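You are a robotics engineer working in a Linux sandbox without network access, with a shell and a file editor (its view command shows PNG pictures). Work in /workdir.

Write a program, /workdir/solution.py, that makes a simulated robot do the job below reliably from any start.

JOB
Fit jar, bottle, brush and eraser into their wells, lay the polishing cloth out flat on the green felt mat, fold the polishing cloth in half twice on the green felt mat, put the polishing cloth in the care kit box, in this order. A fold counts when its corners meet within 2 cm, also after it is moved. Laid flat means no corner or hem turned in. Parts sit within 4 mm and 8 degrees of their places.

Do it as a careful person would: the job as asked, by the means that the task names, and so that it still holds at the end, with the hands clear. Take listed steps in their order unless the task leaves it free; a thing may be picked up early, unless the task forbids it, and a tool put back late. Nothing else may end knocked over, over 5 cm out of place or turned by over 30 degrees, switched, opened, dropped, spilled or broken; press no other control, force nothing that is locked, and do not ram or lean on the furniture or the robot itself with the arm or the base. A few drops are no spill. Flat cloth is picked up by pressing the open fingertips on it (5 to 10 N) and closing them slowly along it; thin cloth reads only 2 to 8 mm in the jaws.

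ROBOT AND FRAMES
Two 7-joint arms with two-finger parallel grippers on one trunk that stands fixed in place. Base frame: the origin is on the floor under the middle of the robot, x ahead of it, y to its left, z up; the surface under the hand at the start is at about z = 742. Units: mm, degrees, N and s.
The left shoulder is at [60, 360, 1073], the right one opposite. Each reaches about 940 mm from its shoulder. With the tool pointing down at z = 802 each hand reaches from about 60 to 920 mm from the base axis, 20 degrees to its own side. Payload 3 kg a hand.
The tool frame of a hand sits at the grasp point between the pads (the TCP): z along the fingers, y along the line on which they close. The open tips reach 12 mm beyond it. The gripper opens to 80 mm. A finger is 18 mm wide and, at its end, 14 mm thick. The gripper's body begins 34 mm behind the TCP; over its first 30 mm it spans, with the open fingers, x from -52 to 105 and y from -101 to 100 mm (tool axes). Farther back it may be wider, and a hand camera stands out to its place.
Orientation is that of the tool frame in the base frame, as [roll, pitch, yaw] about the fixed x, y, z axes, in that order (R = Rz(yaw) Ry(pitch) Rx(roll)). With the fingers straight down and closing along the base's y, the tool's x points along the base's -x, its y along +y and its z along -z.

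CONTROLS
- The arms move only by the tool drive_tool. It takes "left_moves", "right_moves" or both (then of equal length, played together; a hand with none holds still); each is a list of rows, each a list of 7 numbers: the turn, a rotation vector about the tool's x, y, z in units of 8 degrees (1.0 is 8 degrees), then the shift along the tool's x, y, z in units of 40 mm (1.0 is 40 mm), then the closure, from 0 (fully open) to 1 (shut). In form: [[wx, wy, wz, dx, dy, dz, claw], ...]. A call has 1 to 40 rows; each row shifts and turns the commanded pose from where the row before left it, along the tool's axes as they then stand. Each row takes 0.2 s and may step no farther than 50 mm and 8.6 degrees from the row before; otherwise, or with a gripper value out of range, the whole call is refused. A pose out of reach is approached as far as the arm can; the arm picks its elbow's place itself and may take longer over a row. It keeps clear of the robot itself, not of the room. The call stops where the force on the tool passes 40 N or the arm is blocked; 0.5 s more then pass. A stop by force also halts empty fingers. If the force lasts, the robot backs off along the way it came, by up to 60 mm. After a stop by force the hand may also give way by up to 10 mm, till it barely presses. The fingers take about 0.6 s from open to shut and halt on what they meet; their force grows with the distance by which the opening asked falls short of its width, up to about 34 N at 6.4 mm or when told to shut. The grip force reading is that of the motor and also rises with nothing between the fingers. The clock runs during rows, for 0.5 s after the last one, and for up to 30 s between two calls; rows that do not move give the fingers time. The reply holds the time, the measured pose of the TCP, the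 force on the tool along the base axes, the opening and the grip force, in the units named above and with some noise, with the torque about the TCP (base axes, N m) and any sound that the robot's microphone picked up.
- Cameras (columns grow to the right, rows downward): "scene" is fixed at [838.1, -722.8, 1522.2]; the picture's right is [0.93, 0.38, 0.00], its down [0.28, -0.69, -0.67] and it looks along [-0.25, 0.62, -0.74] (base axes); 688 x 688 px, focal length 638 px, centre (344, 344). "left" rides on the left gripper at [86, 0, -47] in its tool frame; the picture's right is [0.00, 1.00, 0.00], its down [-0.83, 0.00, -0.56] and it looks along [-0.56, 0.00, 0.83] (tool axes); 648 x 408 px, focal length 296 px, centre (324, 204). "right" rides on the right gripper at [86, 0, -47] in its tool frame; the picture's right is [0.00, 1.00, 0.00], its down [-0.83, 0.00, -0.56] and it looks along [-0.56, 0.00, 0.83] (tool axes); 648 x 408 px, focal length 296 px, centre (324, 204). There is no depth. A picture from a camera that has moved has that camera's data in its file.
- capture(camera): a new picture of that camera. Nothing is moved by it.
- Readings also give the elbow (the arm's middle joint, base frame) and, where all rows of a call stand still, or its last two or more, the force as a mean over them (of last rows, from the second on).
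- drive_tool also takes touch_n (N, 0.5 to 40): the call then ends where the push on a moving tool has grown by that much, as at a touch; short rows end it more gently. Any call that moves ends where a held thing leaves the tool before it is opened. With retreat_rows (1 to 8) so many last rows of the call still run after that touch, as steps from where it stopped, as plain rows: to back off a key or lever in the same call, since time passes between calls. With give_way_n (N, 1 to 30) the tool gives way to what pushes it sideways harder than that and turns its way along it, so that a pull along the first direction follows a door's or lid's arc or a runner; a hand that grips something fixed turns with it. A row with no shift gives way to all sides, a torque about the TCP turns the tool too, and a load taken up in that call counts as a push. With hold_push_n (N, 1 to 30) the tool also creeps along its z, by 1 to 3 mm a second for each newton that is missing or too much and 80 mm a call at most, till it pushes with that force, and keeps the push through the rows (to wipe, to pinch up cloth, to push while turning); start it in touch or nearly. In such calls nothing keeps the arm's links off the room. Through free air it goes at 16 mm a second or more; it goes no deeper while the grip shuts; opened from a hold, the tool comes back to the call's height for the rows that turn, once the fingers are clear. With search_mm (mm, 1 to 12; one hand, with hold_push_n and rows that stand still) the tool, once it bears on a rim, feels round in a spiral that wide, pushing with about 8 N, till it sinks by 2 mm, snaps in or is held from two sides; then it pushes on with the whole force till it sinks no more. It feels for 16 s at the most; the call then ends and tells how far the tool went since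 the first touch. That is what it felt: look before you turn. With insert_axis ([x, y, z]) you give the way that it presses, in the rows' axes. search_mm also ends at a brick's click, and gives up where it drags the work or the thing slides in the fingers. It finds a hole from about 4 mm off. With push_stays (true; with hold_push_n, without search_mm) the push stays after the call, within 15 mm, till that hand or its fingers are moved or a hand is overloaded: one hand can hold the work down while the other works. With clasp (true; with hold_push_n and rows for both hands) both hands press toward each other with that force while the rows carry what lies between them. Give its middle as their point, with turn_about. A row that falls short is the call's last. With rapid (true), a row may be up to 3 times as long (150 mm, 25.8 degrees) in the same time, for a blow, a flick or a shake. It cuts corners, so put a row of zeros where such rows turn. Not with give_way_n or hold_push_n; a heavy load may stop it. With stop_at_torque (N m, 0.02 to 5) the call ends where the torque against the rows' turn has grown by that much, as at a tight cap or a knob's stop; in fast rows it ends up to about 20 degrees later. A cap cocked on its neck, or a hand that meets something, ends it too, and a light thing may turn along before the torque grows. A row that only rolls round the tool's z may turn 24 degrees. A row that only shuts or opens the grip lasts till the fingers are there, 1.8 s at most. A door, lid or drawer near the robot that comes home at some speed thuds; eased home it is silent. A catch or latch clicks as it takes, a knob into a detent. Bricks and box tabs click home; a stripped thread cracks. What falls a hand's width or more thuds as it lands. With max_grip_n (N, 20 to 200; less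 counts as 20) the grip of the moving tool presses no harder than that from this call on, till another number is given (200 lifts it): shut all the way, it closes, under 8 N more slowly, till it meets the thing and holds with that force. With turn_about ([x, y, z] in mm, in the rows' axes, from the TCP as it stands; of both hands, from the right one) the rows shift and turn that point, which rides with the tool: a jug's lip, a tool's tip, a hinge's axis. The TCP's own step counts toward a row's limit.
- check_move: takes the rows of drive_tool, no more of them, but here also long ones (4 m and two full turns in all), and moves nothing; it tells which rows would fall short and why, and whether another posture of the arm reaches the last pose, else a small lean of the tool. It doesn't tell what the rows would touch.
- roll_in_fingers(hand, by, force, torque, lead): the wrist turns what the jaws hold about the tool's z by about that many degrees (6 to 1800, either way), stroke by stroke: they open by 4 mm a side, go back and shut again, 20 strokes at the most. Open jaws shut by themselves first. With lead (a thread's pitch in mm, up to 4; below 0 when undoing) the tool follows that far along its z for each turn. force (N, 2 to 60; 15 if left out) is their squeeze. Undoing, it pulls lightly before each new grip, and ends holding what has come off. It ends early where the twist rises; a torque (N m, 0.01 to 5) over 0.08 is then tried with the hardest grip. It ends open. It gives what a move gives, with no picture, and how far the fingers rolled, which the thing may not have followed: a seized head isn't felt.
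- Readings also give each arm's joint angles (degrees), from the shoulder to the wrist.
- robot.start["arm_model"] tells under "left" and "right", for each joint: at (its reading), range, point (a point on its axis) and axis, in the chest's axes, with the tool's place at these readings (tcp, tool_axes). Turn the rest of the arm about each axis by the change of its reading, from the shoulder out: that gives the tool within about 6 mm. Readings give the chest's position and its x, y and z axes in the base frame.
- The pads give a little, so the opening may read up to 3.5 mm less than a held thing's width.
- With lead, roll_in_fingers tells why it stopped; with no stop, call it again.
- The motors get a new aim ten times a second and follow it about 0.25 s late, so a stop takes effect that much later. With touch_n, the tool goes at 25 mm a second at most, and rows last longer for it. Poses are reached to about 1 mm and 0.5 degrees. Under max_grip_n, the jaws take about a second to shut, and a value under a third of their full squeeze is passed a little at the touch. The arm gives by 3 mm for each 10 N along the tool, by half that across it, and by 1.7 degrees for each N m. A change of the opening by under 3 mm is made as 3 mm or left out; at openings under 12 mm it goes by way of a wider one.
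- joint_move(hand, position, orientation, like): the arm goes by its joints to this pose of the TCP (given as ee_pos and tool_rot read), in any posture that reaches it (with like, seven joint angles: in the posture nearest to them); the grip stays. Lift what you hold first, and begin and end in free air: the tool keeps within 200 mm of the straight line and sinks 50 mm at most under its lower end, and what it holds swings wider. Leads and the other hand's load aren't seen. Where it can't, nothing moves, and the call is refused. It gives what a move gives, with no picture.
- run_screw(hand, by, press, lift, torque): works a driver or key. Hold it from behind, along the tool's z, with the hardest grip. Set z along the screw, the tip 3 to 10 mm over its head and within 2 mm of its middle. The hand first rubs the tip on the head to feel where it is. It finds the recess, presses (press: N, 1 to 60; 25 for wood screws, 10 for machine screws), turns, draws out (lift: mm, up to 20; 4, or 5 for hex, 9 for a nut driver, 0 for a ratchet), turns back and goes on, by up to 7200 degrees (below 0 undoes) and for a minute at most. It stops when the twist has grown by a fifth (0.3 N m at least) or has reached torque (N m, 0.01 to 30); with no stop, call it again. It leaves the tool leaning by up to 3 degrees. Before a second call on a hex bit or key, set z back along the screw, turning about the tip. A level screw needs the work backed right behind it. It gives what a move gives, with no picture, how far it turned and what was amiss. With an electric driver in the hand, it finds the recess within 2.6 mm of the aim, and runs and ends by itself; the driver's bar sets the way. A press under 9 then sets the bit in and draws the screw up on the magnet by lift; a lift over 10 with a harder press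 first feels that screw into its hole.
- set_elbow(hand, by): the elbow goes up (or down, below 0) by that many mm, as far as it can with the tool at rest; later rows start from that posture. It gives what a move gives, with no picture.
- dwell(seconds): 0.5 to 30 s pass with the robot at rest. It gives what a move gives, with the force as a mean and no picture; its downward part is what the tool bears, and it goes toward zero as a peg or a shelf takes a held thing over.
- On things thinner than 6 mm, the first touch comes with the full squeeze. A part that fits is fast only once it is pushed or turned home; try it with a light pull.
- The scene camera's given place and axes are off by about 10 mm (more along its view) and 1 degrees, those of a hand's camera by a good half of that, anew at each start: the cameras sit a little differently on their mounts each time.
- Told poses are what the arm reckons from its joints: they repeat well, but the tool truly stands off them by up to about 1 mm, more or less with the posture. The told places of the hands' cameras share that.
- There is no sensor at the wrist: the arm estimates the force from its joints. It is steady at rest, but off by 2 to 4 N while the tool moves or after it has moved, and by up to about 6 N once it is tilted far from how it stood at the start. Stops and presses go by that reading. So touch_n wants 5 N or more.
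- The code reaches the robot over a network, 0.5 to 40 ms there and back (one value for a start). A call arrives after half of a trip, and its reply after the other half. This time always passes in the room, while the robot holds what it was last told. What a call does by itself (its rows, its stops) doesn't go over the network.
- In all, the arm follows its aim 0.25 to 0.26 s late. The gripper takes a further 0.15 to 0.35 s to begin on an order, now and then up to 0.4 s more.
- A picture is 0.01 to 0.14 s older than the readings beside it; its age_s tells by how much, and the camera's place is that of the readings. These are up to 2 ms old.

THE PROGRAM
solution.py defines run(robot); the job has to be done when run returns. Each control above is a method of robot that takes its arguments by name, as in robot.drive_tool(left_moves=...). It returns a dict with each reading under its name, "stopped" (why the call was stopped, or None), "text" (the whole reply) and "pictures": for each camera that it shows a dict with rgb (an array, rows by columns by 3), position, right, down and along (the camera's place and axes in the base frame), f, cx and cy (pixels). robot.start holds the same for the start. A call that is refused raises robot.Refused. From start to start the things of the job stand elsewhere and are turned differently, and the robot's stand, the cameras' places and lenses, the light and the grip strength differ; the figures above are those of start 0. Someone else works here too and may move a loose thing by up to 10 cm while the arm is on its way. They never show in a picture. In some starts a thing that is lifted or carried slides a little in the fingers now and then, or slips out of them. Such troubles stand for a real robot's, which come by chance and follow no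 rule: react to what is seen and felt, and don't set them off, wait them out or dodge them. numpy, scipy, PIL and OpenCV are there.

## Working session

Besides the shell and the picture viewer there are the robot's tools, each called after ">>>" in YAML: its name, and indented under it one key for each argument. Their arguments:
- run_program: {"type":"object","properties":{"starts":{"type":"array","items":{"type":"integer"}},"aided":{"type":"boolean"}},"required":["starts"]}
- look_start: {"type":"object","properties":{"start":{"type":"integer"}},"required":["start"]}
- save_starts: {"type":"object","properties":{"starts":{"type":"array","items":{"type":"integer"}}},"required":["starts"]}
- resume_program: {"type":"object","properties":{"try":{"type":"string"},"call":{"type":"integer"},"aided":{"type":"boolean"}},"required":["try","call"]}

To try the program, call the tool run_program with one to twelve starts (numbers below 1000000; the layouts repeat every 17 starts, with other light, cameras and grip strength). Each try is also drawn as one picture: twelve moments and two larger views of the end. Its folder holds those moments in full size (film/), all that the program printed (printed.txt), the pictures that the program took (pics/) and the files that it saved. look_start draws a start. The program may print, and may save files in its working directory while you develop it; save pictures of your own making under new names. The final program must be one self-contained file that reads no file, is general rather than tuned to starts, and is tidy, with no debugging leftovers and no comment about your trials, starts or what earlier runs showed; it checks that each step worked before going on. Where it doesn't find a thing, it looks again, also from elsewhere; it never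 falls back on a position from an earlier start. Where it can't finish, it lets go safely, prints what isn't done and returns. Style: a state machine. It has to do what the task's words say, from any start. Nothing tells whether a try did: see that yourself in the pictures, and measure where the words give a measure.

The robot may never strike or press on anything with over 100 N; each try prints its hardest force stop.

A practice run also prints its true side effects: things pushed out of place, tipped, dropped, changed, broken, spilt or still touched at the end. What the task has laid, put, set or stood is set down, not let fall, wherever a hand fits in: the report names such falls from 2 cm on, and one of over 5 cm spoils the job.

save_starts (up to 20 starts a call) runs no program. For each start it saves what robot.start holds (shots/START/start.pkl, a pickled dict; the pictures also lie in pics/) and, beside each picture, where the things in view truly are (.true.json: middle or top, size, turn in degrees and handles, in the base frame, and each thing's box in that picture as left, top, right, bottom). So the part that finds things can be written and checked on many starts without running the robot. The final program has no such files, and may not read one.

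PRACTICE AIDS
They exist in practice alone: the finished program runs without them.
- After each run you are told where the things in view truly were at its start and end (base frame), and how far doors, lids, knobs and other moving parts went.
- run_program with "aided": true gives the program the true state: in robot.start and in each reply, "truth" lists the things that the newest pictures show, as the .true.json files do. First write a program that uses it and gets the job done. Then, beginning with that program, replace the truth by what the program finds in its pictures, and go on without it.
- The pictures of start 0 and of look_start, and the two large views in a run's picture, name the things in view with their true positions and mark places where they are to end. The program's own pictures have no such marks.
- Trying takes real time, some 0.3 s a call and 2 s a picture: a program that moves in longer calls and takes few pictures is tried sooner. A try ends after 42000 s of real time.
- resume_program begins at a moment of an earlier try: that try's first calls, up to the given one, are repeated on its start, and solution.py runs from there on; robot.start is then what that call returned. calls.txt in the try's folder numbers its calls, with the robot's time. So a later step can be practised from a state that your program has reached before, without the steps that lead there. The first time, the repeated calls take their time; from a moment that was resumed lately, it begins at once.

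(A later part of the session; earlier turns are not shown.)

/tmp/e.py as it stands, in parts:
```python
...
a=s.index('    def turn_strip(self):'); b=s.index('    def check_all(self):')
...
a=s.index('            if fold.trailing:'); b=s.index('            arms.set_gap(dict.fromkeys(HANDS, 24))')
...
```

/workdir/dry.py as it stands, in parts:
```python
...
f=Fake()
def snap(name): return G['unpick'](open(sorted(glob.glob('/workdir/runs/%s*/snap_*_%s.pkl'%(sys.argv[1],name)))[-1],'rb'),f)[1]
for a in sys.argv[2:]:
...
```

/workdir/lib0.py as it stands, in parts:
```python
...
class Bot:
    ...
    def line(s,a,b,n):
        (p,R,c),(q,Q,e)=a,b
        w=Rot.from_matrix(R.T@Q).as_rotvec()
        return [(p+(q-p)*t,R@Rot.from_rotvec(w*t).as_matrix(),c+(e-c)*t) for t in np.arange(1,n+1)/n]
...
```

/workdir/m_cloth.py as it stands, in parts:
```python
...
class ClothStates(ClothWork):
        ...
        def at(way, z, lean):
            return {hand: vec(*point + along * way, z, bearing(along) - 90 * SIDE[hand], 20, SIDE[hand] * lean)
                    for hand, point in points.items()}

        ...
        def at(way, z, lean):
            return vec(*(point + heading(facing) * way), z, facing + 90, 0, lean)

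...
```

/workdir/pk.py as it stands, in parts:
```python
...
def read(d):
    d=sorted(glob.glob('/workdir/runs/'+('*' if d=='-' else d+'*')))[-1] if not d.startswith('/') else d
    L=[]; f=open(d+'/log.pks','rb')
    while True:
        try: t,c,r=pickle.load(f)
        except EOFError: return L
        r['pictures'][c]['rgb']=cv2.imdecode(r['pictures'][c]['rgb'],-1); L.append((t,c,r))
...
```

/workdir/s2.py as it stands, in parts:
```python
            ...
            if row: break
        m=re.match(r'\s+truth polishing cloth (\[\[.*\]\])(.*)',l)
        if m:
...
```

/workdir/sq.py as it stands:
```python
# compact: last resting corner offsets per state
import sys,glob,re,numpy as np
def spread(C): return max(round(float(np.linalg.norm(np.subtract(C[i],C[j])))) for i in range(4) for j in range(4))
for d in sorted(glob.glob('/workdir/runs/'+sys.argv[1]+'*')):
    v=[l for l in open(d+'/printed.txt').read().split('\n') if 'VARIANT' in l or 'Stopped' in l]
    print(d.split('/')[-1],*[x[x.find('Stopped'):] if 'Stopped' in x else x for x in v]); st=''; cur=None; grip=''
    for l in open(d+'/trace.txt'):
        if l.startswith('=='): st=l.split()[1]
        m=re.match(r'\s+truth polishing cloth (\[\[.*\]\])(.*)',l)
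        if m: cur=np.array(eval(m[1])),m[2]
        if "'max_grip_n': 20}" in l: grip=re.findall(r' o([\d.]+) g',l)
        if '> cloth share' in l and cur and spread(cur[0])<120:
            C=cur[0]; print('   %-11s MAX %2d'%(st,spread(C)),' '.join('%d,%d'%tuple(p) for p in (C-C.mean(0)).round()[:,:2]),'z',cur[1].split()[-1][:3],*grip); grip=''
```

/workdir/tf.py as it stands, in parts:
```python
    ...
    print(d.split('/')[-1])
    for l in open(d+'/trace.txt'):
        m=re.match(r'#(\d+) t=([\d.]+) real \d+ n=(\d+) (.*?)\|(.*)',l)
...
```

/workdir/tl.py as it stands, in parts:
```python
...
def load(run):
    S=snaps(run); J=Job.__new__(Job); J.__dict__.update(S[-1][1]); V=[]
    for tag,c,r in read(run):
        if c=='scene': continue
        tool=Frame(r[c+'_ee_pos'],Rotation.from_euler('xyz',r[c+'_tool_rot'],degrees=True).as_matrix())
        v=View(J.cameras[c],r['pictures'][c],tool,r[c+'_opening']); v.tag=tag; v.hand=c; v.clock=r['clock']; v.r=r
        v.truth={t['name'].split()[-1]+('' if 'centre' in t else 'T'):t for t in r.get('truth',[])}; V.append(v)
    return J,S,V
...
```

>>> run_program:
  starts: [97,98,99,100,101,102,103,104,105,106,107,108]
  aided: true

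```text
start 97: the program ran to its end; ended at 345 s after 270 calls; force stops 0; side effects: none; picture: runs/079_start97/film.png
truly, at the start (base frame, mm): shoe cream jar middle [666.0, 25.0, 763.0], turned -87.0 degrees; sole wash bottle middle [520.0, -205.0, 788.0], turned 9.0 degrees; polish brush middle [651.0, -116.0, 760.0], turned 160.0 degrees; suede eraser middle [566.0, -118.0, 758.0], turned -175.0 degrees; polishing cloth middle [714.0, 209.0, 753.0], its own corners [[621.0, 310.0, 744.0], [534.0, 209.0, 743.0], [813.0, 140.0, 743.0], [890.0, 227.0, 749.0]], 39% lying open; green felt mat top [710.0, -65.0, 742.0], turned 90.0 degrees; care kit box top [616.0, -370.0, 746.0], turned -90.0 degrees; number one cube middle [580.0, 490.0, 754.0], turned -96.0 degrees; care kit box middle [655.0, -370.0, 755.0], turned -90.0 degrees; harbour style block middle [642.0, 495.0, 754.0], turned -87.0 degrees; sale header middle [780.0, 510.0, 781.0], turned -90.0 degrees; header rack middle [780.0, 510.0, 750.0], turned -90.0 degrees; dune style block middle [580.0, 580.0, 754.0], turned -90.0 degrees
truly, at the end (base frame, mm): shoe cream jar middle [756.0, -305.0, 771.0], turned -87.0 degrees; sole wash bottle middle [758.0, -362.0, 796.0], turned 8.0 degrees; polish brush middle [773.0, -429.0, 768.0], turned -90.0 degrees; suede eraser middle [734.0, -429.0, 766.0], turned 90.0 degrees; polishing cloth middle [600.0, -377.0, 752.0], its own corners [[516.0, -378.0, 768.0], [534.0, -287.0, 749.0], [516.0, -319.0, 770.0], [538.0, -311.0, 764.0]], 30% lying open; green felt mat top [710.0, -65.0, 742.0], turned 90.0 degrees; care kit box top [616.0, -370.0, 746.0], turned -90.0 degrees; number one cube middle [580.0, 490.0, 754.0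], turned -96.0 degrees; dune style block middle [580.0, 580.0, 754.0], turned -90.0 degrees; harbour style block middle [642.0, 495.0, 754.0], turned -87.0 degrees; number zero cube middle [642.0, 580.0, 754.0], turned -82.0 degrees; care kit box middle [655.0, -370.0, 755.0], turned -90.0 degrees; meadow style block middle [704.0, 580.0, 754.0], turned -88.0 degrees; sale header middle [780.0, 510.0, 781.0], turned -90.0 degrees; header rack middle [780.0, 510.0, 750.0], turned -90.0 degrees
VARIANT HEM 54 DEPTH 28
smooth_cloth smooth_cloth centre_cloth fold_once line_up_strip fold_twice stow_cloth check_all

start 98: the program ran to its end; ended at 360 s after 274 calls; force stops 0; side effects: none; picture: runs/079_start98/film.png
truly, at the start (base frame, mm): shoe cream jar middle [706.0, 68.0, 763.0], turned 170.0 degrees; sole wash bottle middle [784.0, -79.0, 788.0], turned -11.0 degrees; polish brush middle [726.0, -147.0, 760.0], turned -179.0 degrees; suede eraser middle [636.0, 80.0, 758.0], turned 128.0 degrees; polishing cloth middle [753.0, 277.0, 753.0], its own corners [[628.0, 331.0, 744.0], [587.0, 206.0, 743.0], [872.0, 253.0, 743.0], [907.0, 363.0, 749.0]], 39% lying open; green felt mat top [760.0, -15.0, 742.0], turned 90.0 degrees; care kit box top [666.0, -320.0, 746.0], turned -90.0 degrees; number one cube middle [630.0, 540.0, 754.0], turned -96.0 degrees; harbour style block middle [692.0, 545.0, 754.0], turned -87.0 degrees; care kit box middle [705.0, -320.0, 755.0], turned -90.0 degrees; sale header middle [830.0, 560.0, 781.0], turned -90.0 degrees; dune style block middle [630.0, 630.0, 754.0], turned -90.0 degrees; header rack middle [830.0, 560.0, 750.0], turned -90.0 degrees
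truly, at the end (base frame, mm): shoe cream jar middle [807.0, -254.0, 771.0], turned 170.0 degrees; sole wash bottle middle [808.0, -312.0, 796.0], turned -11.0 degrees; polish brush middle [824.0, -378.0, 768.0], turned -90.0 degrees; suede eraser middle [785.0, -378.0, 766.0], turned 90.0 degrees; polishing cloth middle [651.0, -316.0, 752.0], its own corners [[563.0, -251.0, 774.0], [577.0, -269.0, 747.0], [574.0, -269.0, 749.0], [592.0, -221.0, 764.0]], 31% lying open; green felt mat top [760.0, -15.0, 742.0], turned 90.0 degrees; care kit box top [666.0, -320.0, 746.0], turned -90.0 degrees; care kit box middle [705.0, -320.0, 755.0], turned -90.0 degrees
VARIANT HEM 44 DEPTH 38
smooth_cloth smooth_cloth centre_cloth fold_once line_up_strip fold_twice line_up_strip line_up_strip fold_twice stow_cloth check_all

start 99: the program ran to its end; ended at 331 s after 247 calls; force stops 0; side effects: none; picture: runs/079_start99/film.png
truly, at the start (base frame, mm): shoe cream jar middle [715.0, -62.0, 763.0], turned 164.0 degrees; sole wash bottle middle [607.0, -32.0, 788.0], turned -163.0 degrees; polish brush middle [508.0, -128.0, 760.0], turned 117.0 degrees; suede eraser middle [784.0, -142.0, 758.0], turned -76.0 degrees; polishing cloth middle [694.0, 143.0, 753.0], its own corners [[587.0, 227.0, 744.0], [517.0, 114.0, 743.0], [805.0, 93.0, 743.0], [864.0, 192.0, 750.0]], 39% lying open; green felt mat top [710.0, -115.0, 742.0], turned 90.0 degrees; care kit box top [616.0, -420.0, 746.0], turned -90.0 degrees; care kit box middle [655.0, -420.0, 755.0], turned -90.0 degrees; harbour style block middle [642.0, 445.0, 754.0], turned -87.0 degrees; number one cube middle [580.0, 440.0, 754.0], turned -96.0 degrees; sale header middle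 [780.0, 460.0, 781.0], turned -90.0 degrees; header rack middle [780.0, 460.0, 750.0], turned -90.0 degrees
truly, at the end (base frame, mm): shoe cream jar middle [757.0, -354.0, 771.0], turned 164.0 degrees; sole wash bottle middle [758.0, -411.0, 796.0], turned -163.0 degrees; polish brush middle [774.0, -477.0, 768.0], turned 90.0 degrees; suede eraser middle [735.0, -478.0, 766.0], turned -90.0 degrees; polishing cloth middle [609.0, -421.0, 751.0], its own corners [[545.0, -372.0, 764.0], [529.0, -335.0, 748.0], [525.0, -354.0, 749.0], [555.0, -349.0, 759.0]], 30% lying open; green felt mat top [710.0, -115.0, 742.0], turned 90.0 degrees; care kit box top [616.0, -420.0, 746.0], turned -90.0 degrees; number one cube middle [580.0, 440.0, 754.0], turned -96.0 degrees; dune style block middle [580.0, 530.0, 754.0], turned -90.0 degrees; harbour style block middle [642.0, 445.0, 754.0], turned -87.0 degrees; number zero cube middle [642.0, 530.0, 754.0], turned -82.0 degrees; care kit box middle [655.0, -420.0, 755.0], turned -90.0 degrees; meadow style block middle [704.0, 530.0, 754.0], turned -88.0 degrees; sale header middle [780.0, 460.0, 781.0], turned -90.0 degrees; header rack middle [780.0, 460.0, 750.0], turned -90.0 degrees
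VARIANT HEM 54 DEPTH 38
smooth_cloth smooth_cloth centre_cloth fold_once line_up_strip fold_twice stow_cloth check_all

start 100: the program ran to its end; ended at 391 s after 304 calls; force stops 0; side effects: none; picture: runs/079_start100/film.png
truly, at the start (base frame, mm): shoe cream jar middle [718.0, -70.0, 763.0], turned -51.0 degrees; sole wash bottle middle [577.0, 77.0, 788.0], turned -21.0 degrees; polish brush middle [578.0, -12.0, 760.0], turned -5.0 degrees; suede eraser middle [709.0, 53.0, 758.0], turned -177.0 degrees; polishing cloth middle [725.0, 266.0, 753.0], its own corners [[624.0, 358.0, 744.0], [546.0, 250.0, 743.0], [830.0, 207.0, 743.0], [899.0, 296.0, 750.0]], 39% lying open; green felt mat top [710.0, 35.0, 742.0], turned 90.0 degrees; care kit box top [616.0, -270.0, 746.0], turned -90.0 degrees; care kit box middle [655.0, -270.0, 755.0], turned -90.0 degrees
truly, at the end (base frame, mm): sole wash bottle middle [757.0, -261.0, 796.0], turned -21.0 degrees; polish brush middle [773.0, -328.0, 768.0], turned 90.0 degrees; suede eraser middle [735.0, -327.0, 766.0], turned 90.0 degrees; polishing cloth middle [614.0, -252.0, 755.0], its own corners [[508.0, -180.0, 772.0], [552.0, -260.0, 747.0], [517.0, -291.0, 747.0], [563.0, -119.0, 743.0]], 37% lying open; green felt mat top [710.0, 35.0, 742.0], turned 90.0 degrees; care kit box top [616.0, -270.0, 746.0], turned -90.0 degrees; number one cube middle [580.0, 590.0, 754.0], turned -96.0 degrees; harbour style block middle [642.0, 595.0, 754.0], turned -87.0 degrees; care kit box middle [655.0, -270.0, 755.0], turned -90.0 degrees
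VARIANT HEM 44 DEPTH 48
smooth_cloth smooth_cloth centre_cloth fold_once line_up_strip fold_twice line_up_strip fold_twice line_up_strip line_up_strip fold_twice stow_cloth check_all

start 101: the program ran to its end; ended at 437 s after 333 calls; force stops 0; side effects: none; picture: runs/079_start101/film.png
truly, at the start (base frame, mm): shoe cream jar middle [576.0, -161.0, 763.0], turned -24.0 degrees; sole wash bottle middle [564.0, -26.0, 788.0], turned 89.0 degrees; polish brush middle [755.0, -20.0, 760.0], turned 97.0 degrees; suede eraser middle [730.0, -126.0, 758.0], turned -45.0 degrees; polishing cloth middle [741.0, 130.0, 753.0], its own corners [[636.0, 217.0, 744.0], [563.0, 106.0, 743.0], [849.0, 75.0, 743.0], [914.0, 169.0, 750.0]], 39% lying open; green felt mat top [710.0, -65.0, 742.0], turned 90.0 degrees; care kit box top [616.0, -370.0, 746.0], turned -90.0 degrees; care kit box middle [655.0, -370.0, 755.0], turned -90.0 degrees; number one cube middle [580.0, 490.0, 754.0], turned -96.0 degrees
truly, at the end (base frame, mm): shoe cream jar middle [757.0, -304.0, 771.0], turned -22.0 degrees; sole wash bottle middle [758.0, -362.0, 796.0], turned 89.0 degrees; polish brush middle [773.0, -427.0, 768.0], turned 90.0 degrees; suede eraser middle [735.0, -427.0, 766.0], turned -90.0 degrees; polishing cloth middle [600.0, -368.0, 753.0], its own corners [[516.0, -348.0, 761.0], [531.0, -278.0, 748.0], [516.0, -303.0, 768.0], [527.0, -327.0, 769.0]], 30% lying open; green felt mat top [710.0, -65.0, 742.0], turned 90.0 degrees; care kit box top [616.0, -370.0, 746.0], turned -90.0 degrees; care kit box middle [655.0, -370.0, 755.0], turned -90.0 degrees
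VARIANT HEM 54 DEPTH 48
inspect_part inspect_part smooth_cloth smooth_cloth centre_cloth fold_once line_up_strip fold_twice stow_cloth check_all

start 102: the program ran to its end; ended at 522 s after 379 calls; force stops 0; side effects: none; picture: runs/079_start102/film.png
truly, at the start (base frame, mm): shoe cream jar middle [779.0, 175.0, 763.0], turned 117.0 degrees; sole wash bottle middle [700.0, -106.0, 788.0], turned -44.0 degrees; polish brush middle [730.0, 13.0, 760.0], turned -164.0 degrees; suede eraser middle [550.0, 39.0, 758.0], turned -73.0 degrees; polishing cloth middle [722.0, 337.0, 753.0], its own corners [[606.0, 411.0, 744.0], [550.0, 291.0, 743.0], [836.0, 297.0, 743.0], [887.0, 400.0, 749.0]], 40% lying open; green felt mat top [710.0, 35.0, 742.0], turned 90.0 degrees; care kit box top [616.0, -270.0, 746.0], turned -90.0 degrees; care kit box middle [655.0, -270.0, 755.0], turned -90.0 degrees; number one cube middle [580.0, 590.0, 754.0], turned -96.0 degrees; harbour style block middle [642.0, 595.0, 754.0], turned -87.0 degrees
truly, at the end (base frame, mm): shoe cream jar middle [758.0, -204.0, 771.0], turned 129.0 degrees; sole wash bottle middle [758.0, -262.0, 796.0], turned -44.0 degrees; polish brush middle [774.0, -329.0, 768.0], turned -90.0 degrees; suede eraser middle [736.0, -328.0, 766.0], turned -90.0 degrees; polishing cloth middle [604.0, -264.0, 752.0], its own corners [[516.0, -245.0, 785.0], [537.0, -189.0, 748.0], [535.0, -191.0, 749.0], [534.0, -196.0, 765.0]], 30% lying open; green felt mat top [710.0, 35.0, 742.0], turned 90.0 degrees; care kit box top [617.0, -270.0, 746.0], turned -90.0 degrees; number one cube middle [580.0, 590.0, 754.0], turned -96.0 degrees; harbour style block middle [642.0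, 595.0, 754.0], turned -87.0 degrees; dune style block middle [580.0, 680.0, 754.0], turned -90.0 degrees; care kit box middle [656.0, -270.0, 755.0], turned -90.0 degrees; number zero cube middle [642.0, 680.0, 754.0], turned -82.0 degrees
VARIANT HEM 44 DEPTH 28
inspect_part smooth_cloth smooth_cloth centre_cloth fold_once line_up_strip fold_twice line_up_strip line_up_strip line_up_strip fold_twice line_up_strip line_up_strip line_up_strip line_up_strip fold_twice stow_cloth check_all

start 103: the program ran to its end; ended at 362 s after 267 calls; force stops 0; side effects: none; picture: runs/079_start103/film.png
truly, at the start (base frame, mm): shoe cream jar middle [771.0, 137.0, 763.0], turned 8.0 degrees; sole wash bottle middle [644.0, 92.0, 788.0], turned 176.0 degrees; polish brush middle [727.0, -63.0, 760.0], turned -42.0 degrees; suede eraser middle [636.0, -26.0, 758.0], turned 113.0 degrees; polishing cloth middle [732.0, 289.0, 753.0], its own corners [[635.0, 385.0, 744.0], [553.0, 282.0, 743.0], [834.0, 224.0, 743.0], [907.0, 314.0, 749.0]], 39% lying open; green felt mat top [710.0, 35.0, 742.0], turned 90.0 degrees; care kit box top [616.0, -270.0, 746.0], turned -90.0 degrees; care kit box middle [655.0, -270.0, 755.0], turned -90.0 degrees; number one cube middle [580.0, 590.0, 754.0], turned -96.0 degrees; harbour style block middle [642.0, 595.0, 754.0], turned -87.0 degrees
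truly, at the end (base frame, mm): shoe cream jar middle [757.0, -205.0, 771.0], turned -9.0 degrees; sole wash bottle middle [758.0, -262.0, 796.0], turned 176.0 degrees; polish brush middle [773.0, -328.0, 768.0], turned -90.0 degrees; suede eraser middle [735.0, -328.0, 766.0], turned 90.0 degrees; polishing cloth middle [598.0, -253.0, 758.0], its own corners [[518.0, -258.0, 776.0], [531.0, -172.0, 756.0], [516.0, -195.0, 769.0], [534.0, -194.0, 763.0]], 28% lying open; green felt mat top [710.0, 35.0, 742.0], turned 90.0 degrees; care kit box top [616.0, -270.0, 746.0], turned -90.0 degrees; care kit box middle [655.0, -270.0, 755.0], turned -90.0 degrees
VARIANT HEM 54 DEPTH 28
stand_part inspect_part smooth_cloth smooth_cloth centre_cloth fold_once line_up_strip fold_twice stow_cloth check_all

start 104: the program ran to its end; ended at 320 s after 230 calls; force stops 0; side effects: none; picture: runs/079_start104/film.png
truly, at the start (base frame, mm): shoe cream jar middle [651.0, -90.0, 763.0], turned 116.0 degrees; sole wash bottle middle [700.0, 81.0, 788.0], turned -176.0 degrees; polish brush middle [536.0, -148.0, 760.0], turned -88.0 degrees; suede eraser middle [670.0, -206.0, 758.0], turned -46.0 degrees; polishing cloth middle [694.0, 240.0, 753.0], its own corners [[586.0, 324.0, 744.0], [517.0, 210.0, 743.0], [804.0, 189.0, 743.0], [865.0, 286.0, 746.0]], 40% lying open; green felt mat top [710.0, -65.0, 742.0], turned 90.0 degrees; care kit box top [616.0, -370.0, 746.0], turned -90.0 degrees; care kit box middle [655.0, -370.0, 755.0], turned -90.0 degrees
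truly, at the end (base frame, mm): shoe cream jar middle [756.0, -303.0, 771.0], turned 115.0 degrees; sole wash bottle middle [758.0, -361.0, 796.0], turned -177.0 degrees; polish brush middle [773.0, -428.0, 768.0], turned -90.0 degrees; suede eraser middle [735.0, -427.0, 766.0], turned 90.0 degrees; polishing cloth middle [655.0, 6.0, 749.0], its own corners [[707.0, 63.0, 765.0], [736.0, 64.0, 743.0], [707.0, 107.0, 743.0], [739.0, 64.0, 754.0]], 29% lying open; green felt mat top [710.0, -65.0, 742.0], turned 90.0 degrees; care kit box top [616.0, -370.0, 746.0], turned -90.0 degrees; care kit box middle [655.0, -370.0, 755.0], turned -90.0 degrees
VARIANT HEM 44 DEPTH 38
inspect_part smooth_cloth smooth_cloth centre_cloth fold_once line_up_strip fold_twice Stopped: the second fold is not neat

start 105: the program ran to its end; ended at 313 s after 234 calls; force stops 0; side effects: none; picture: runs/079_start105/film.png
truly, at the start (base frame, mm): shoe cream jar middle [721.0, 160.0, 763.0], turned -170.0 degrees; sole wash bottle middle [563.0, -6.0, 788.0], turned 32.0 degrees; polish brush middle [727.0, 20.0, 760.0], turned -111.0 degrees; suede eraser middle [626.0, 75.0, 758.0], turned 134.0 degrees; polishing cloth middle [722.0, 270.0, 753.0], its own corners [[614.0, 352.0, 744.0], [546.0, 240.0, 743.0], [833.0, 219.0, 743.0], [892.0, 317.0, 747.0]], 38% lying open; green felt mat top [710.0, 35.0, 742.0], turned 90.0 degrees; care kit box top [616.0, -270.0, 746.0], turned -90.0 degrees; care kit box middle [655.0, -270.0, 755.0], turned -90.0 degrees
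truly, at the end (base frame, mm): shoe cream jar middle [756.0, -205.0, 771.0], turned -169.0 degrees; sole wash bottle middle [758.0, -261.0, 796.0], turned 33.0 degrees; polish brush middle [773.0, -327.0, 768.0], turned -90.0 degrees; suede eraser middle [735.0, -328.0, 766.0], turned 90.0 degrees; polishing cloth middle [608.0, -269.0, 753.0], its own corners [[536.0, -238.0, 765.0], [543.0, -174.0, 749.0], [520.0, -192.0, 747.0], [550.0, -206.0, 758.0]], 29% lying open; green felt mat top [710.0, 35.0, 742.0], turned 90.0 degrees; care kit box top [616.0, -270.0, 746.0], turned -90.0 degrees; care kit box middle [655.0, -270.0, 755.0], turned -90.0 degrees
VARIANT HEM 54 DEPTH 38
smooth_cloth smooth_cloth centre_cloth fold_once line_up_strip fold_twice stow_cloth check_all

start 106: the program ran to its end; ended at 328 s after 247 calls; force stops 1, the hardest at 40 N; side effects: none; picture: runs/079_start106/film.png
truly, at the start (base frame, mm): shoe cream jar middle [575.0, 49.0, 763.0], turned 173.0 degrees; sole wash bottle middle [753.0, 34.0, 788.0], turned 107.0 degrees; polish brush middle [727.0, -106.0, 760.0], turned 113.0 degrees; suede eraser middle [575.0, -182.0, 758.0], turned 45.0 degrees; polishing cloth middle [705.0, 215.0, 753.0], its own corners [[593.0, 294.0, 744.0], [530.0, 177.0, 743.0], [818.0, 170.0, 743.0], [873.0, 269.0, 750.0]], 38% lying open; green felt mat top [710.0, -65.0, 742.0], turned 90.0 degrees; care kit box top [616.0, -370.0, 746.0], turned -90.0 degrees; care kit box middle [655.0, -370.0, 755.0], turned -90.0 degrees; number one cube middle [580.0, 490.0, 754.0], turned -96.0 degrees; harbour style block middle [642.0, 495.0, 754.0], turned -87.0 degrees
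truly, at the end (base frame, mm): shoe cream jar middle [757.0, -304.0, 771.0], turned 173.0 degrees; sole wash bottle middle [758.0, -362.0, 796.0], turned 107.0 degrees; polish brush middle [774.0, -428.0, 768.0], turned 90.0 degrees; suede eraser middle [735.0, -428.0, 766.0], turned 90.0 degrees; polishing cloth middle [610.0, -375.0, 751.0], its own corners [[542.0, -316.0, 753.0], [528.0, -291.0, 749.0], [523.0, -309.0, 749.0], [560.0, -301.0, 760.0]], 30% lying open; green felt mat top [710.0, -65.0, 742.0], turned 90.0 degrees; care kit box top [616.0, -370.0, 746.0], turned -90.0 degrees; care kit box middle [655.0, -370.0, 755.0], turned -90.0 degrees; sale header middle [780.0, 510.0, 781.0], turned -90.0 degrees
VARIANT HEM 44 DEPTH 48
smooth_cloth smooth_cloth centre_cloth fold_once line_up_strip fold_twice stow_cloth check_all

start 107: the program ran to its end; ended at 554 s after 423 calls; force stops 0; side effects: none; picture: runs/079_start107/film.png
truly, at the start (base frame, mm): shoe cream jar middle [588.0, 87.0, 763.0], turned 40.0 degrees; sole wash bottle middle [768.0, -9.0, 788.0], turned -25.0 degrees; polish brush middle [497.0, -53.0, 760.0], turned 88.0 degrees; suede eraser middle [638.0, 172.0, 758.0], turned -173.0 degrees; polishing cloth middle [704.0, 322.0, 753.0], its own corners [[604.0, 415.0, 744.0], [526.0, 306.0, 743.0], [809.0, 261.0, 743.0], [877.0, 353.0, 747.0]], 39% lying open; green felt mat top [710.0, 35.0, 742.0], turned 90.0 degrees; care kit box top [616.0, -270.0, 746.0], turned -90.0 degrees; care kit box middle [655.0, -270.0, 755.0], turned -90.0 degrees; number one cube middle [580.0, 590.0, 754.0], turned -96.0 degrees; harbour style block middle [642.0, 595.0, 754.0], turned -87.0 degrees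; dune style block middle [580.0, 680.0, 754.0], turned -90.0 degrees
truly, at the end (base frame, mm): shoe cream jar middle [702.0, -99.0, 771.0], turned 39.0 degrees; sole wash bottle middle [710.0, -157.0, 796.0], turned -18.0 degrees; polish brush middle [733.0, -220.0, 768.0], turned 97.0 degrees; suede eraser middle [696.0, -226.0, 766.0], turned 97.0 degrees; polishing cloth middle [668.0, 121.0, 743.0], its own corners [[526.0, 273.0, 744.0], [507.0, -26.0, 743.0], [809.0, -31.0, 743.0], [819.0, 276.0, 743.0]], 99% lying open; green felt mat top [710.0, 35.0, 742.0], turned 90.0 degrees; care kit box top [570.0, -182.0, 746.0], turned -83.0 degrees; care kit box middle [609.0, -177.0, 755.0], turned -83.0 degrees
VARIANT HEM 54 DEPTH 48
inspect_part search_part inspect_part search_part inspect_part search_part inspect_part search_part inspect_part search_part inspect_part inspect_part smooth_cloth smooth_cloth centre_cloth fold_once fold_once fold_once fold_once fold_once fold_once fold_once fold_once fold_once fold_once fold_once Stopped: study_cloth does not succeed

start 108: the program ran to its end; ended at 400 s after 294 calls; force stops 0; side effects: none; picture: runs/079_start108/film.png
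truly, at the start (base frame, mm): shoe cream jar middle [612.0, 60.0, 763.0], turned 175.0 degrees; sole wash bottle middle [605.0, -69.0, 788.0], turned 27.0 degrees; polish brush middle [724.0, -10.0, 760.0], turned 103.0 degrees; suede eraser middle [579.0, -191.0, 758.0], turned 137.0 degrees; polishing cloth middle [695.0, 201.0, 753.0], its own corners [[602.0, 300.0, 744.0], [516.0, 198.0, 743.0], [795.0, 133.0, 743.0], [871.0, 219.0, 750.0]], 39% lying open; green felt mat top [710.0, -65.0, 742.0], turned 90.0 degrees; care kit box top [616.0, -370.0, 746.0], turned -90.0 degrees; care kit box middle [655.0, -370.0, 755.0], turned -90.0 degrees; number one cube middle [580.0, 490.0, 754.0], turned -96.0 degrees; harbour style block middle [642.0, 495.0, 754.0], turned -87.0 degrees
truly, at the end (base frame, mm): shoe cream jar middle [758.0, -304.0, 771.0], turned 175.0 degrees; sole wash bottle middle [758.0, -363.0, 796.0], turned 28.0 degrees; polish brush middle [774.0, -428.0, 768.0], turned 90.0 degrees; suede eraser middle [736.0, -428.0, 766.0], turned -90.0 degrees; polishing cloth middle [606.0, -367.0, 753.0], its own corners [[519.0, -272.0, 761.0], [534.0, -374.0, 747.0], [534.0, -370.0, 748.0], [531.0, -271.0, 782.0]], 32% lying open; green felt mat top [710.0, -65.0, 742.0], turned 90.0 degrees; care kit box top [617.0, -370.0, 746.0], turned -90.0 degrees; number one cube middle [580.0, 490.0, 754.0], turned -96.0 degrees; dune style block middle [580.0, 580.0, 754.0], turned -90.0 degrees; harbour style block middle [642.0, 495.0, 754.0], turned -87.0 degrees; number zero cube middle [642.0, 580.0, 754.0], turned -82.0 degrees; care kit box middle [656.0, -370.0, 755.0], turned -90.0 degrees; meadow style block middle [704.0, 580.0, 754.0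], turned -88.0 degrees; sale header middle [780.0, 510.0, 781.0], turned -90.0 degrees; header rack middle [780.0, 510.0, 750.0], turned -90.0 degrees
VARIANT HEM 44 DEPTH 28
smooth_cloth smooth_cloth centre_cloth fold_once line_up_strip fold_twice line_up_strip fold_twice line_up_strip fold_twice stow_cloth check_all
```

```bash
cd /workdir && cat > at.py <<'EOF'
# python3 at.py RUN [from_state]: the '@' lines and resting cloth from a state on
import sys,glob,re,numpy as np
def spread(C): return max(round(float(np.linalg.norm(np.subtract(C[i],C[j])))) for i in range(4) for j in range(4))
frm=sys.argv[2] if len(sys.argv)>2 else 'line_up_strip'
for d in sorted(glob.glob('/workdir/runs/'+sys.argv[1]+'*'),key=lambda d:int(d.split('start')[-1])):
    print(d.split('/')[-1],*[l for l in open(d+'/printed.txt').read().split('\n') if 'VARIANT' in l]); st=''; on=False; cur=None
    for l in open(d+'/trace.txt'):
        if l.startswith('=='): st=l.split()[1]; on|=st==frm
        m=re.match(r'\s+truth polishing cloth (\[\[.*\]\])(.*)',l)
        if m: cur=np.array(eval(m[1])),m[2]
        if not on: continue
        f=lambda C:' '.join('%d,%d,%d'%(p[0],p[1],p[2]-742) for p in C)
        if l.startswith('   @'): print('     ',l.split()[1],f(cur[0]),l[l.find(' o '):].strip().replace(' ',''))
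        if '> cloth share' in l: print('  ',st[:8],f(cur[0]),'MAX %d'%spread(cur[0]) if spread(cur[0])<200 else '')
EOF
python3 at.py 079
```

```text
079_start97 VARIANT HEM 54 DEPTH 28
   line_up_ 510,70,1 813,67,2 811,68,3 507,76,4 
      shut 501,69,3 770,65,2 764,69,3 501,76,6 o[6.3,6.3][502,60,758]
      drawn 468,70,23 737,69,3 710,104,1 467,77,27 o[4.8,5.5][467,60,778]
      over 612,64,71 736,69,3 709,105,1 614,71,77 o[4.4,5.5][615,54,826]
      down 661,62,18 736,69,3 709,105,1 663,69,24 o[4.4,5.5][664,52,773]
   fold_twi 696,65,17 736,69,3 709,105,1 714,62,20 MAX 47
   stow_clo 560,-93,17 558,-52,3 521,-78,1 565,-74,20 MAX 48
      shut 524,-126,11 550,-47,3 514,-75,1 556,-66,18 o[3.3][619,-195,761]
      lifted 516,-186,14 536,-100,3 503,-133,1 542,-120,18 o[2.6][616,-224,812]
      laid 516,-378,27 534,-287,7 516,-319,26 537,-312,22 o[2.6][610,-435,789]
   check_al 516,-378,26 534,-287,7 516,-319,28 538,-311,22 MAX 95
079_start98 VARIANT HEM 44 DEPTH 38
   line_up_ 563,70,1 865,62,2 862,64,3 557,76,2 
      shut 548,66,-1 821,63,3 814,68,3 548,69,7 o[11.5,4.5][551,61,758]
      drawn 516,78,13 789,59,3 782,64,3 515,72,27 o[11.2,4.5][517,63,778]
   line_up_ 570,76,9 802,66,3 795,72,3 549,63,2 
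   line_up_ 578,71,10 810,70,3 803,76,3 561,61,2 
      shut 554,71,20 760,85,3 753,89,3 549,50,3 o[9.5,8.1][551,46,758]
      drawn 517,72,39 720,92,3 714,97,3 513,50,22 o[9.2,3.1][515,47,776]
      over 681,70,84 720,93,2 714,97,3 668,50,71 o[8.7,3.1][674,46,824]
      down 740,70,30 720,91,2 714,96,3 726,50,18 o[8.7,3.1][733,46,770]
   fold_twi 759,73,1 720,93,2 716,97,3 794,46,17 MAX 94
   stow_clo 594,-21,1 573,-67,2 569,-71,3 621,7,16 MAX 95
      shut 584,-8,1 573,-55,2 570,-57,3 619,18,16 o[6.2][672,-139,758]
      lifted 570,-53,1 577,-95,1 574,-97,3 608,-24,16 o[3.9][668,-166,812]
      laid 563,-252,32 577,-269,5 574,-269,7 592,-221,22 o[3.9][661,-373,789]
   check_al 563,-251,32 577,-269,5 574,-269,7 592,-221,22 MAX 53
079_start99 VARIANT HEM 54 DEPTH 38
   line_up_ 510,72,1 812,68,2 808,70,5 502,74,1 
      shut 498,72,3 764,68,2 754,76,3 497,73,10 o[5.5,8.4][498,55,758]
      drawn 467,74,24 724,72,2 712,82,3 465,75,31 o[4.6,5.0][466,57,779]
      over 611,69,73 724,72,2 712,82,3 612,70,80 o[4.6,4.8][613,52,827]
      down 660,67,19 724,72,2 712,82,3 661,68,26 o[4.6,4.8][662,50,774]
   fold_twi 693,62,22 724,72,2 713,81,3 722,54,16 MAX 38
   stow_clo 554,-138,22 545,-106,2 536,-117,3 563,-109,16 MAX 39
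      shut 547,-138,21 536,-110,2 529,-121,3 553,-111,14 o[7.7][620,-237,758]
      lifted 550,-176,21 539,-144,2 531,-157,3 559,-150,15 o[4.6][617,-263,812]
      laid 545,-372,22 529,-334,6 524,-354,7 555,-349,17 o[4.3][613,-477,791]
   check_al 545,-372,22 529,-335,6 525,-354,7 555,-349,17 MAX 43
079_start100 VARIANT HEM 44 DEPTH 48
   line_up_ 515,103,1 817,91,2 811,95,3 505,104,1 
      shut 500,104,0 779,83,2 757,108,1 501,104,2 o[2.4,7.7][500,89,758]
      drawn 448,102,-1 748,73,2 727,100,1 467,105,22 o[2.4,7.3][465,90,778]
   line_up_ 510,109,30 757,78,2 736,105,1 553,107,22 
      shut 479,101,-1 701,115,2 667,151,1 506,96,20 o[1.0,6.6][478,104,756]
      drawn 449,103,21 687,92,2 657,130,1 484,94,35 o[1.0,4.2][447,106,778]
   line_up_ 515,109,1 705,102,2 672,138,1 535,91,12 MAX 190
   line_up_ 539,116,1 723,80,2 696,119,1 554,93,11 MAX 187
      shut 485,115,5 677,94,2 641,134,1 500,90,1 o[8.4,4.9][491,86,757]
      drawn 449,113,22 648,90,2 610,132,1 473,84,12 o[5.2,4.5][456,86,778]
      over 606,115,72 646,91,2 607,132,1 621,83,55 o[4.9,4.5][615,87,825]
      down 665,114,19 646,91,1 607,131,1 679,82,1 o[4.9,4.5][673,87,772]
   fold_twi 686,120,1 646,91,1 607,131,1 702,85,1 MAX 106
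   stow_clo 555,86,1 558,-28,1 517,-65,1 614,84,2 MAX 178
      shut 547,89,1 557,-10,2 517,-51,3 614,83,2 o[12.6][607,-72,757]
      lifted 532,47,1 551,-67,4 533,-106,10 595,67,3 o[3.8][606,-98,812]
      laid 508,-180,30 552,-259,5 524,-302,5 563,-119,1 o[3.8][609,-313,789]
   check_al 508,-180,30 552,-260,5 517,-291,5 563,-119,1 MAX 178
079_start101 VARIANT HEM 54 DEPTH 48
   line_up_ 510,70,1 814,63,2 808,68,4 503,74,2 
      shut 499,68,2 767,65,2 751,84,1 498,72,8 o[4.3,8.2][498,58,758]
      drawn 466,69,21 734,71,2 714,94,1 465,73,27 o[4.3,7.0][465,58,777]
      over 611,64,69 734,71,2 714,94,1 612,68,75 o[4.3,6.6][613,53,824]
      down 659,62,15 734,71,2 714,94,1 661,66,21 o[4.3,6.6][662,51,770]
   fold_twi 692,69,16 734,71,2 714,95,1 712,63,16 MAX 44
   stow_clo 553,-91,12 557,-49,2 530,-70,1 561,-72,16 MAX 43
      shut 552,-84,10 554,-44,2 528,-65,1 560,-65,15 o[13.7][617,-178,757]
      lifted 531,-141,26 535,-92,2 512,-119,1 531,-128,4 o[4.3][616,-204,812]
      laid 517,-350,17 531,-279,6 516,-303,26 526,-326,25 o[4.3][608,-414,790]
   check_al 516,-348,19 531,-278,6 516,-303,26 527,-327,27 MAX 73
079_start102 VARIANT HEM 44 DEPTH 28
   line_up_ 509,98,1 812,87,3 810,90,4 504,104,2 
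      shut 498,98,-1 771,91,3 767,95,3 497,99,8 o[8.7,11.4][500,85,757]
      drawn 468,102,18 722,113,3 714,121,3 466,99,28 o[4.2,11.0][466,88,778]
   line_up_ 508,106,2 729,111,3 724,117,4 481,91,-1 
   line_up_ 505,102,2 758,97,3 754,103,3 481,89,1 
   line_up_ 519,107,1 783,94,3 779,100,3 492,94,1 
      shut 506,106,2 759,96,3 755,100,4 495,95,0 o[14.4,3.0][499,88,758]
      drawn 472,99,-1 721,107,3 716,111,4 463,92,16 o[12.9,3.0][464,90,777]
   line_up_ 514,103,2 725,107,3 720,111,3 480,83,-1 
   line_up_ 519,103,1 760,93,3 759,97,4 490,86,-1 
   line_up_ 519,106,1 782,94,2 781,99,3 489,88,0 
   line_up_ 527,107,1 793,95,2 792,99,3 494,90,0 
      shut 486,106,1 761,97,3 758,100,4 488,91,8 o[10.6,3.0][493,73,757]
      drawn 452,106,23 724,91,3 721,93,4 453,91,27 o[9.9,3.0][459,74,778]
      over 607,104,71 724,91,3 721,93,3 609,89,75 o[9.9,3.0][617,72,826]
      down 667,104,18 723,91,5 721,93,6 668,88,22 o[9.9,3.0][676,71,772]
   fold_twi 713,105,20 723,91,2 721,93,3 718,91,20 MAX 25
   stow_clo 531,25,19 547,37,2 545,35,3 546,31,20 MAX 26
      shut 507,1,12 538,40,2 536,37,3 538,34,20 o[9.5][622,-95,757]
      lifted 503,-54,2 538,-1,2 536,-3,3 538,-6,20 o[2.3][620,-121,811]
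      laid 515,-245,42 537,-189,6 535,-191,7 534,-196,23 o[2.3][613,-334,788]
   check_al 516,-245,43 537,-189,6 535,-191,7 534,-196,23 MAX 70
079_start103 VARIANT HEM 54 DEPTH 28
   line_up_ 511,93,1 814,91,2 810,93,3 506,100,2 
      shut 499,96,0 769,86,3 758,98,3 499,100,8 o[6.6,9.9][500,82,758]
      drawn 466,97,18 734,91,3 712,120,1 465,100,27 o[6.0,7.0][466,82,778]
      over 609,95,67 734,91,3 712,120,1 612,97,77 o[5.8,6.6][614,79,826]
      down 657,93,13 732,93,3 709,122,1 661,96,23 o[5.8,6.6][662,77,772]
   fold_twi 693,97,11 732,93,3 709,122,1 708,90,18 MAX 40
   stow_clo 552,9,10 562,49,3 529,27,1 561,24,19 MAX 42
      shut 523,-21,19 554,52,3 522,27,1 551,28,14 o[1.9][620,-97,757]
      lifted 516,-72,2 547,23,3 517,-4,1 545,-3,16 o[1.7][619,-124,812]
      laid 516,-254,28 531,-172,14 516,-195,27 534,-194,21 o[1.7][611,-334,789]
   check_al 518,-258,34 531,-172,14 516,-195,27 534,-194,21 MAX 89
079_start104 VARIANT HEM 44 DEPTH 38
   line_up_ 506,65,1 811,69,1 810,70,3 505,75,4 
      shut 500,65,1 770,64,2 766,69,3 499,76,3 o[7.0,6.2][500,60,758]
      drawn 467,66,21 736,64,2 708,107,1 466,76,23 o[5.1,4.6][466,61,777]
      over 620,62,69 736,64,2 707,107,1 622,73,72 o[5.1,4.6][624,57,825]
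      down 679,61,17 736,64,2 707,108,2 681,71,20 o[5.1,4.6][684,56,773]
   fold_twi 707,63,23 736,64,1 707,107,1 739,64,12 MAX 55
079_start105 VARIANT HEM 54 DEPTH 38
   line_up_ 514,98,1 817,92,3 812,94,3 508,104,2 
      shut 500,97,1 767,97,3 756,105,3 499,102,4 o[8.6,6.7][501,87,759]
      drawn 469,100,21 732,105,3 716,121,2 467,104,25 o[5.0,5.8][467,89,778]
      over 612,94,68 731,105,3 715,121,1 613,98,72 o[4.7,5.8][615,83,825]
      down 660,91,14 731,106,3 714,123,1 661,96,19 o[4.7,5.8][663,80,771]
   fold_twi 700,89,19 731,106,3 713,124,1 720,89,14 MAX 41
   stow_clo 561,12,20 552,47,3 531,30,1 565,34,14 MAX 40
      shut 560,16,18 551,49,3 529,32,1 565,38,13 o[14.2][618,-87,757]
      lifted 554,-29,16 551,17,3 529,0,1 561,-5,11 o[13.7][617,-112,812]
      laid 538,-239,23 543,-174,7 520,-192,5 550,-207,16 o[13.3][609,-324,790]
   check_al 536,-238,23 543,-174,7 520,-192,5 550,-206,16 MAX 66
079_start106 VARIANT HEM 44 DEPTH 48
   line_up_ 509,69,1 813,64,3 809,66,4 505,75,3 
      shut 498,71,11 768,62,3 765,64,5 497,72,7 o[7.8,7.8][499,57,758]
      drawn 465,76,30 729,76,2 723,81,3 464,74,27 o[4.4,7.0][465,59,778]
      over 623,72,77 729,76,2 723,81,3 621,70,75 o[4.4,6.7][623,54,826]
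      down 681,70,24 729,76,3 724,81,5 679,68,23 o[4.4,6.7][681,52,773]
   fold_twi 723,68,11 729,76,2 724,81,3 737,60,14 MAX 27
   stow_clo 548,-73,9 540,-68,2 536,-73,3 557,-59,14 MAX 28
      shut 554,-71,7 538,-64,2 535,-67,3 569,-55,13 o[3.7][620,-172,756]
      lifted 550,-117,4 536,-108,2 533,-113,3 568,-102,11 o[3.7][619,-199,812]
      laid 542,-314,11 528,-292,7 523,-310,7 560,-300,18 o[3.7][611,-414,790]
   check_al 542,-316,11 528,-291,7 523,-309,7 560,-301,18 MAX 39
079_start107 VARIANT HEM 54 DEPTH 48
079_start108 VARIANT HEM 44 DEPTH 28
   line_up_ 513,72,1 817,60,3 811,64,3 507,74,2 
      shut 499,67,-1 771,61,3 765,65,3 498,71,4 o[7.3,11.9][500,57,759]
      drawn 469,73,16 738,68,3 732,71,3 466,74,25 o[5.9,11.6][466,59,779]
   line_up_ 506,70,6 759,79,3 754,83,3 495,59,6 
      shut 483,65,0 725,91,2 723,92,3 483,59,0 o[13.5,6.9][488,49,758]
      drawn 451,67,19 703,82,2 701,84,3 451,54,16 o[12.9,4.3][454,47,777]
   line_up_ 509,77,11 720,93,1 719,95,2 486,48,-1 
      shut 472,63,27 665,101,2 663,101,3 484,57,1 o[8.2,6.3][485,59,758]
      drawn 437,61,46 640,103,2 636,103,3 451,53,20 o[7.6,4.6][450,56,778]
      over 601,75,99 640,103,2 636,103,3 602,66,69 o[7.3,4.3][608,70,825]
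      down 660,80,46 640,103,1 637,102,3 659,70,16 o[7.3,4.3][666,74,772]
   fold_twi 712,104,16 640,103,1 636,102,3 683,83,22 MAX 77
   stow_clo 541,-69,16 536,-143,1 536,-146,3 560,-99,22 MAX 78
      shut 539,-71,17 537,-146,1 537,-147,3 559,-102,20 o[5.6][622,-202,756]
      lifted 533,-113,17 541,-196,1 541,-192,5 556,-143,21 o[4.6][621,-228,812]
      laid 519,-272,19 534,-375,5 534,-370,6 531,-270,40 o[4.6][613,-434,789]
   check_al 519,-272,19 534,-374,5 534,-370,6 531,-271,40 MAX 109
```

```bash
cd /workdir && cat > /tmp/top.py <<'EOF'
import json,cv2,numpy as np,sys,glob,pickle
ims=[]
for s in sys.argv[1:]:
    d=pickle.load(open(f'shots/{s}/start.pkl','rb')); p=d['pictures']['scene']
    xs=np.arange(-100,1000,2.);ys=np.arange(-600,500,2.)
    X,Y=np.meshgrid(xs,ys[::-1]); P=np.stack([X,Y,X*0+740],-1)-p['position']
    z=P@np.array(p['along']); u=(P@np.array(p['right']))/z*p['f']+p['cx']; v=(P@np.array(p['down']))/z*p['f']+p['cy']
    im=cv2.remap(p['rgb'][:,:,::-1],u.astype('f4'),v.astype('f4'),1)
    for x in range(0,1000,100): cv2.line(im,((x+100)//2,0),((x+100)//2,550),(0,255,255),1); cv2.putText(im,str(x),((x+100)//2+2,545),0,0.4,(0,255,255))
    ims.append(im)
cv2.imwrite('v/a.jpg',np.hstack(ims))
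EOF
ls shots | head -30 | tr '\n' ' '; python3 /tmp/top.py 0 8 9; grep -n "truly, at the start" -m1 runs/074_start93/* 2>/dev/null | head -1 | cut -c1-100
```

```text
0 1 10 11 12 13 14 15 16 17 18 19 2 20 21 22 23 24 25 26 27 28 29 3 30 31 32 33 34 35 
```

View /workdir/v/a.jpg

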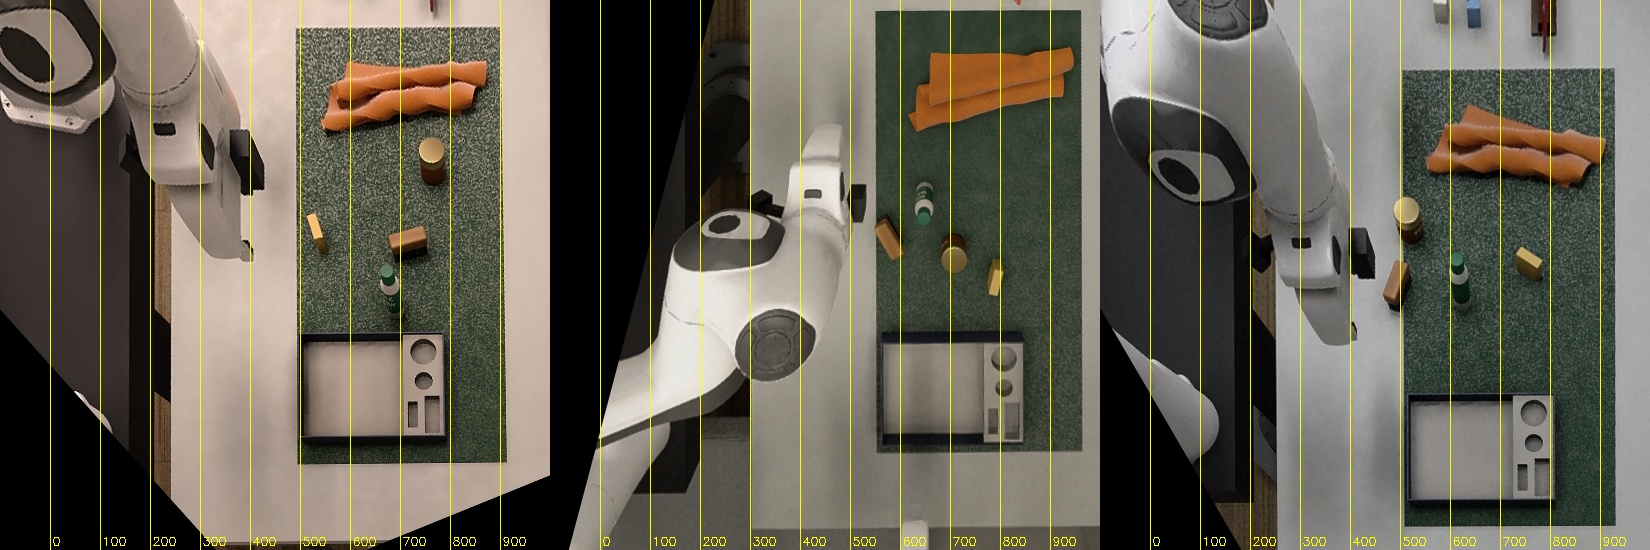

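```bash
cd /workdir && python3 sq.py 074 | grep -v "check_all\|stow_cloth" | cut -c1-110; grep -c "" old_cloth2.txt; grep -h -A3 "n=1[0-9]  " runs/079_start103/trace.txt | grep "757\.\|756\.\|758\." | cut -c1-150 | head
```

```text
074_start85 VARIANT f1lean 1 f2 0 tap -9 aside 25
   fold_twice  MAX 15 2,-6 8,-1 -4,7 -6,1 z 770 3.2 2.3
   tapped      MAX 15 3,-6 6,-2 -5,6 -4,1 z 770
074_start86 VARIANT f1lean 0 f2 1 tap -9 aside 0
   fold_twice  MAX 18 2,2 3,-10 -4,7 -1,0 z 776 3.3 3.7
   tapped      MAX 20 2,3 2,-11 -5,8 1,-1 z 777
074_start87 VARIANT f1lean 1 f2 1 tap -9 aside 25
   fold_twice  MAX 45 -4,-1 9,-27 0,13 -4,16 z 769 3.0 4.4
   tapped      MAX 45 -4,0 9,-28 -2,12 -4,16 z 770
074_start88 VARIANT f1lean 0 f2 2 tap -9 aside 0
   fold_twice  MAX 22 3,0 8,-9 -3,4 -7,6 z 779 3.5 2.2
   tapped      MAX 19 4,0 6,-9 -4,4 -6,6 z 779
074_start89 VARIANT f1lean 1 f2 2 tap -9 aside 25
   fold_twice  MAX 14 2,0 4,-6 -4,1 -2,6 z 780 3.1 3.1
   tapped      MAX 14 2,1 2,-7 -5,1 1,6 z 776
074_start90 VARIANT f1lean 0 f2 0 tap -16 aside 25
   fold_twice  MAX 17 2,-2 5,-8 2,6 -8,4 z 768 3.4 3.6
   tapped      MAX 14 2,0 2,-9 0,5 -3,3 z 767
074_start91 VARIANT f1lean 1 f2 0 tap -16 aside 0 Stopped: fold_twice does not succeed
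074_start92 VARIANT f1lean 0 f2 1 tap -16 aside 25
   fold_twice  MAX 15 4,0 3,-6 2,4 -8,2 z 777 3.2 4.0
   tapped      MAX 13 2,0 1,-8 1,5 -4,2 z 779
074_start93 VARIANT f1lean 1 f2 1 tap -16 aside 0
   fold_twice  MAX 25 7,-1 11,0 -5,4 -13,-3 z 765 4.1 4.1
   tapped      MAX 20 8,-2 9,0 -7,4 -10,-4 z 762
074_start94 VARIANT f1lean 0 f2 2 tap -16 aside 25
   fold_twice  MAX 18 4,-4 6,-6 -4,4 -8,4 z 778 3.5 2.2
   tapped      MAX 16 4,-2 5,-7 -5,5 -3,5 z 778
074_start95 VARIANT f1lean 1 f2 2 tap -16 aside 0
   fold_twice  MAX 33 10,-16 10,8 -1,10 -20,-2 z 770 3.6 4.5
   tapped      MAX 25 7,-14 7,7 -3,9 -12,-2 z 769
074_start96 VARIANT f1lean 0 f2 0 tap -9 aside 0
   fold_twice  MAX 23 0,0 8,-9 0,5 -10,4 z 772 3.4 3.6
   tapped      MAX 19 3,1 5,-10 -1,5 -7,4 z 773
307
#10 t=9.8 real 9 n=13   | l [671.8, 296.0, 959.7] [179.7, -19.8, 89.7] F[1.6, 0.0, 1.5] o80.1 g0 | r [756.0, -267.1, 899.2] [179.9, -10.0, 180.0] F[-0
#134 t=182.9 real 38 n=15   | l [626.4, -90.3, 756.6] [179.8, -0.4, 90.1] F[-1.3, 3.9, 8.6] o79.6 g0
#152 t=208.6 real 18 n=12   | l [684.8, 398.8, 756.0] [-179.9, -0.2, -90.1] F[-1.3, -1.0, 4.7] o79.6 g0
#202 t=283.1 real 48 n=18   | r [660.9, 29.0, 756.5] [-179.9, 0.1, -89.8] F[-2.4, -0.4, 4.6] o80.1 g0
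#242 t=332.2 real 45 n=18   | r [617.0, -33.1, 758.3] [179.7, 0.3, -90.3] F[-0.2, 2.5, 10.1] o79.7 g0
```

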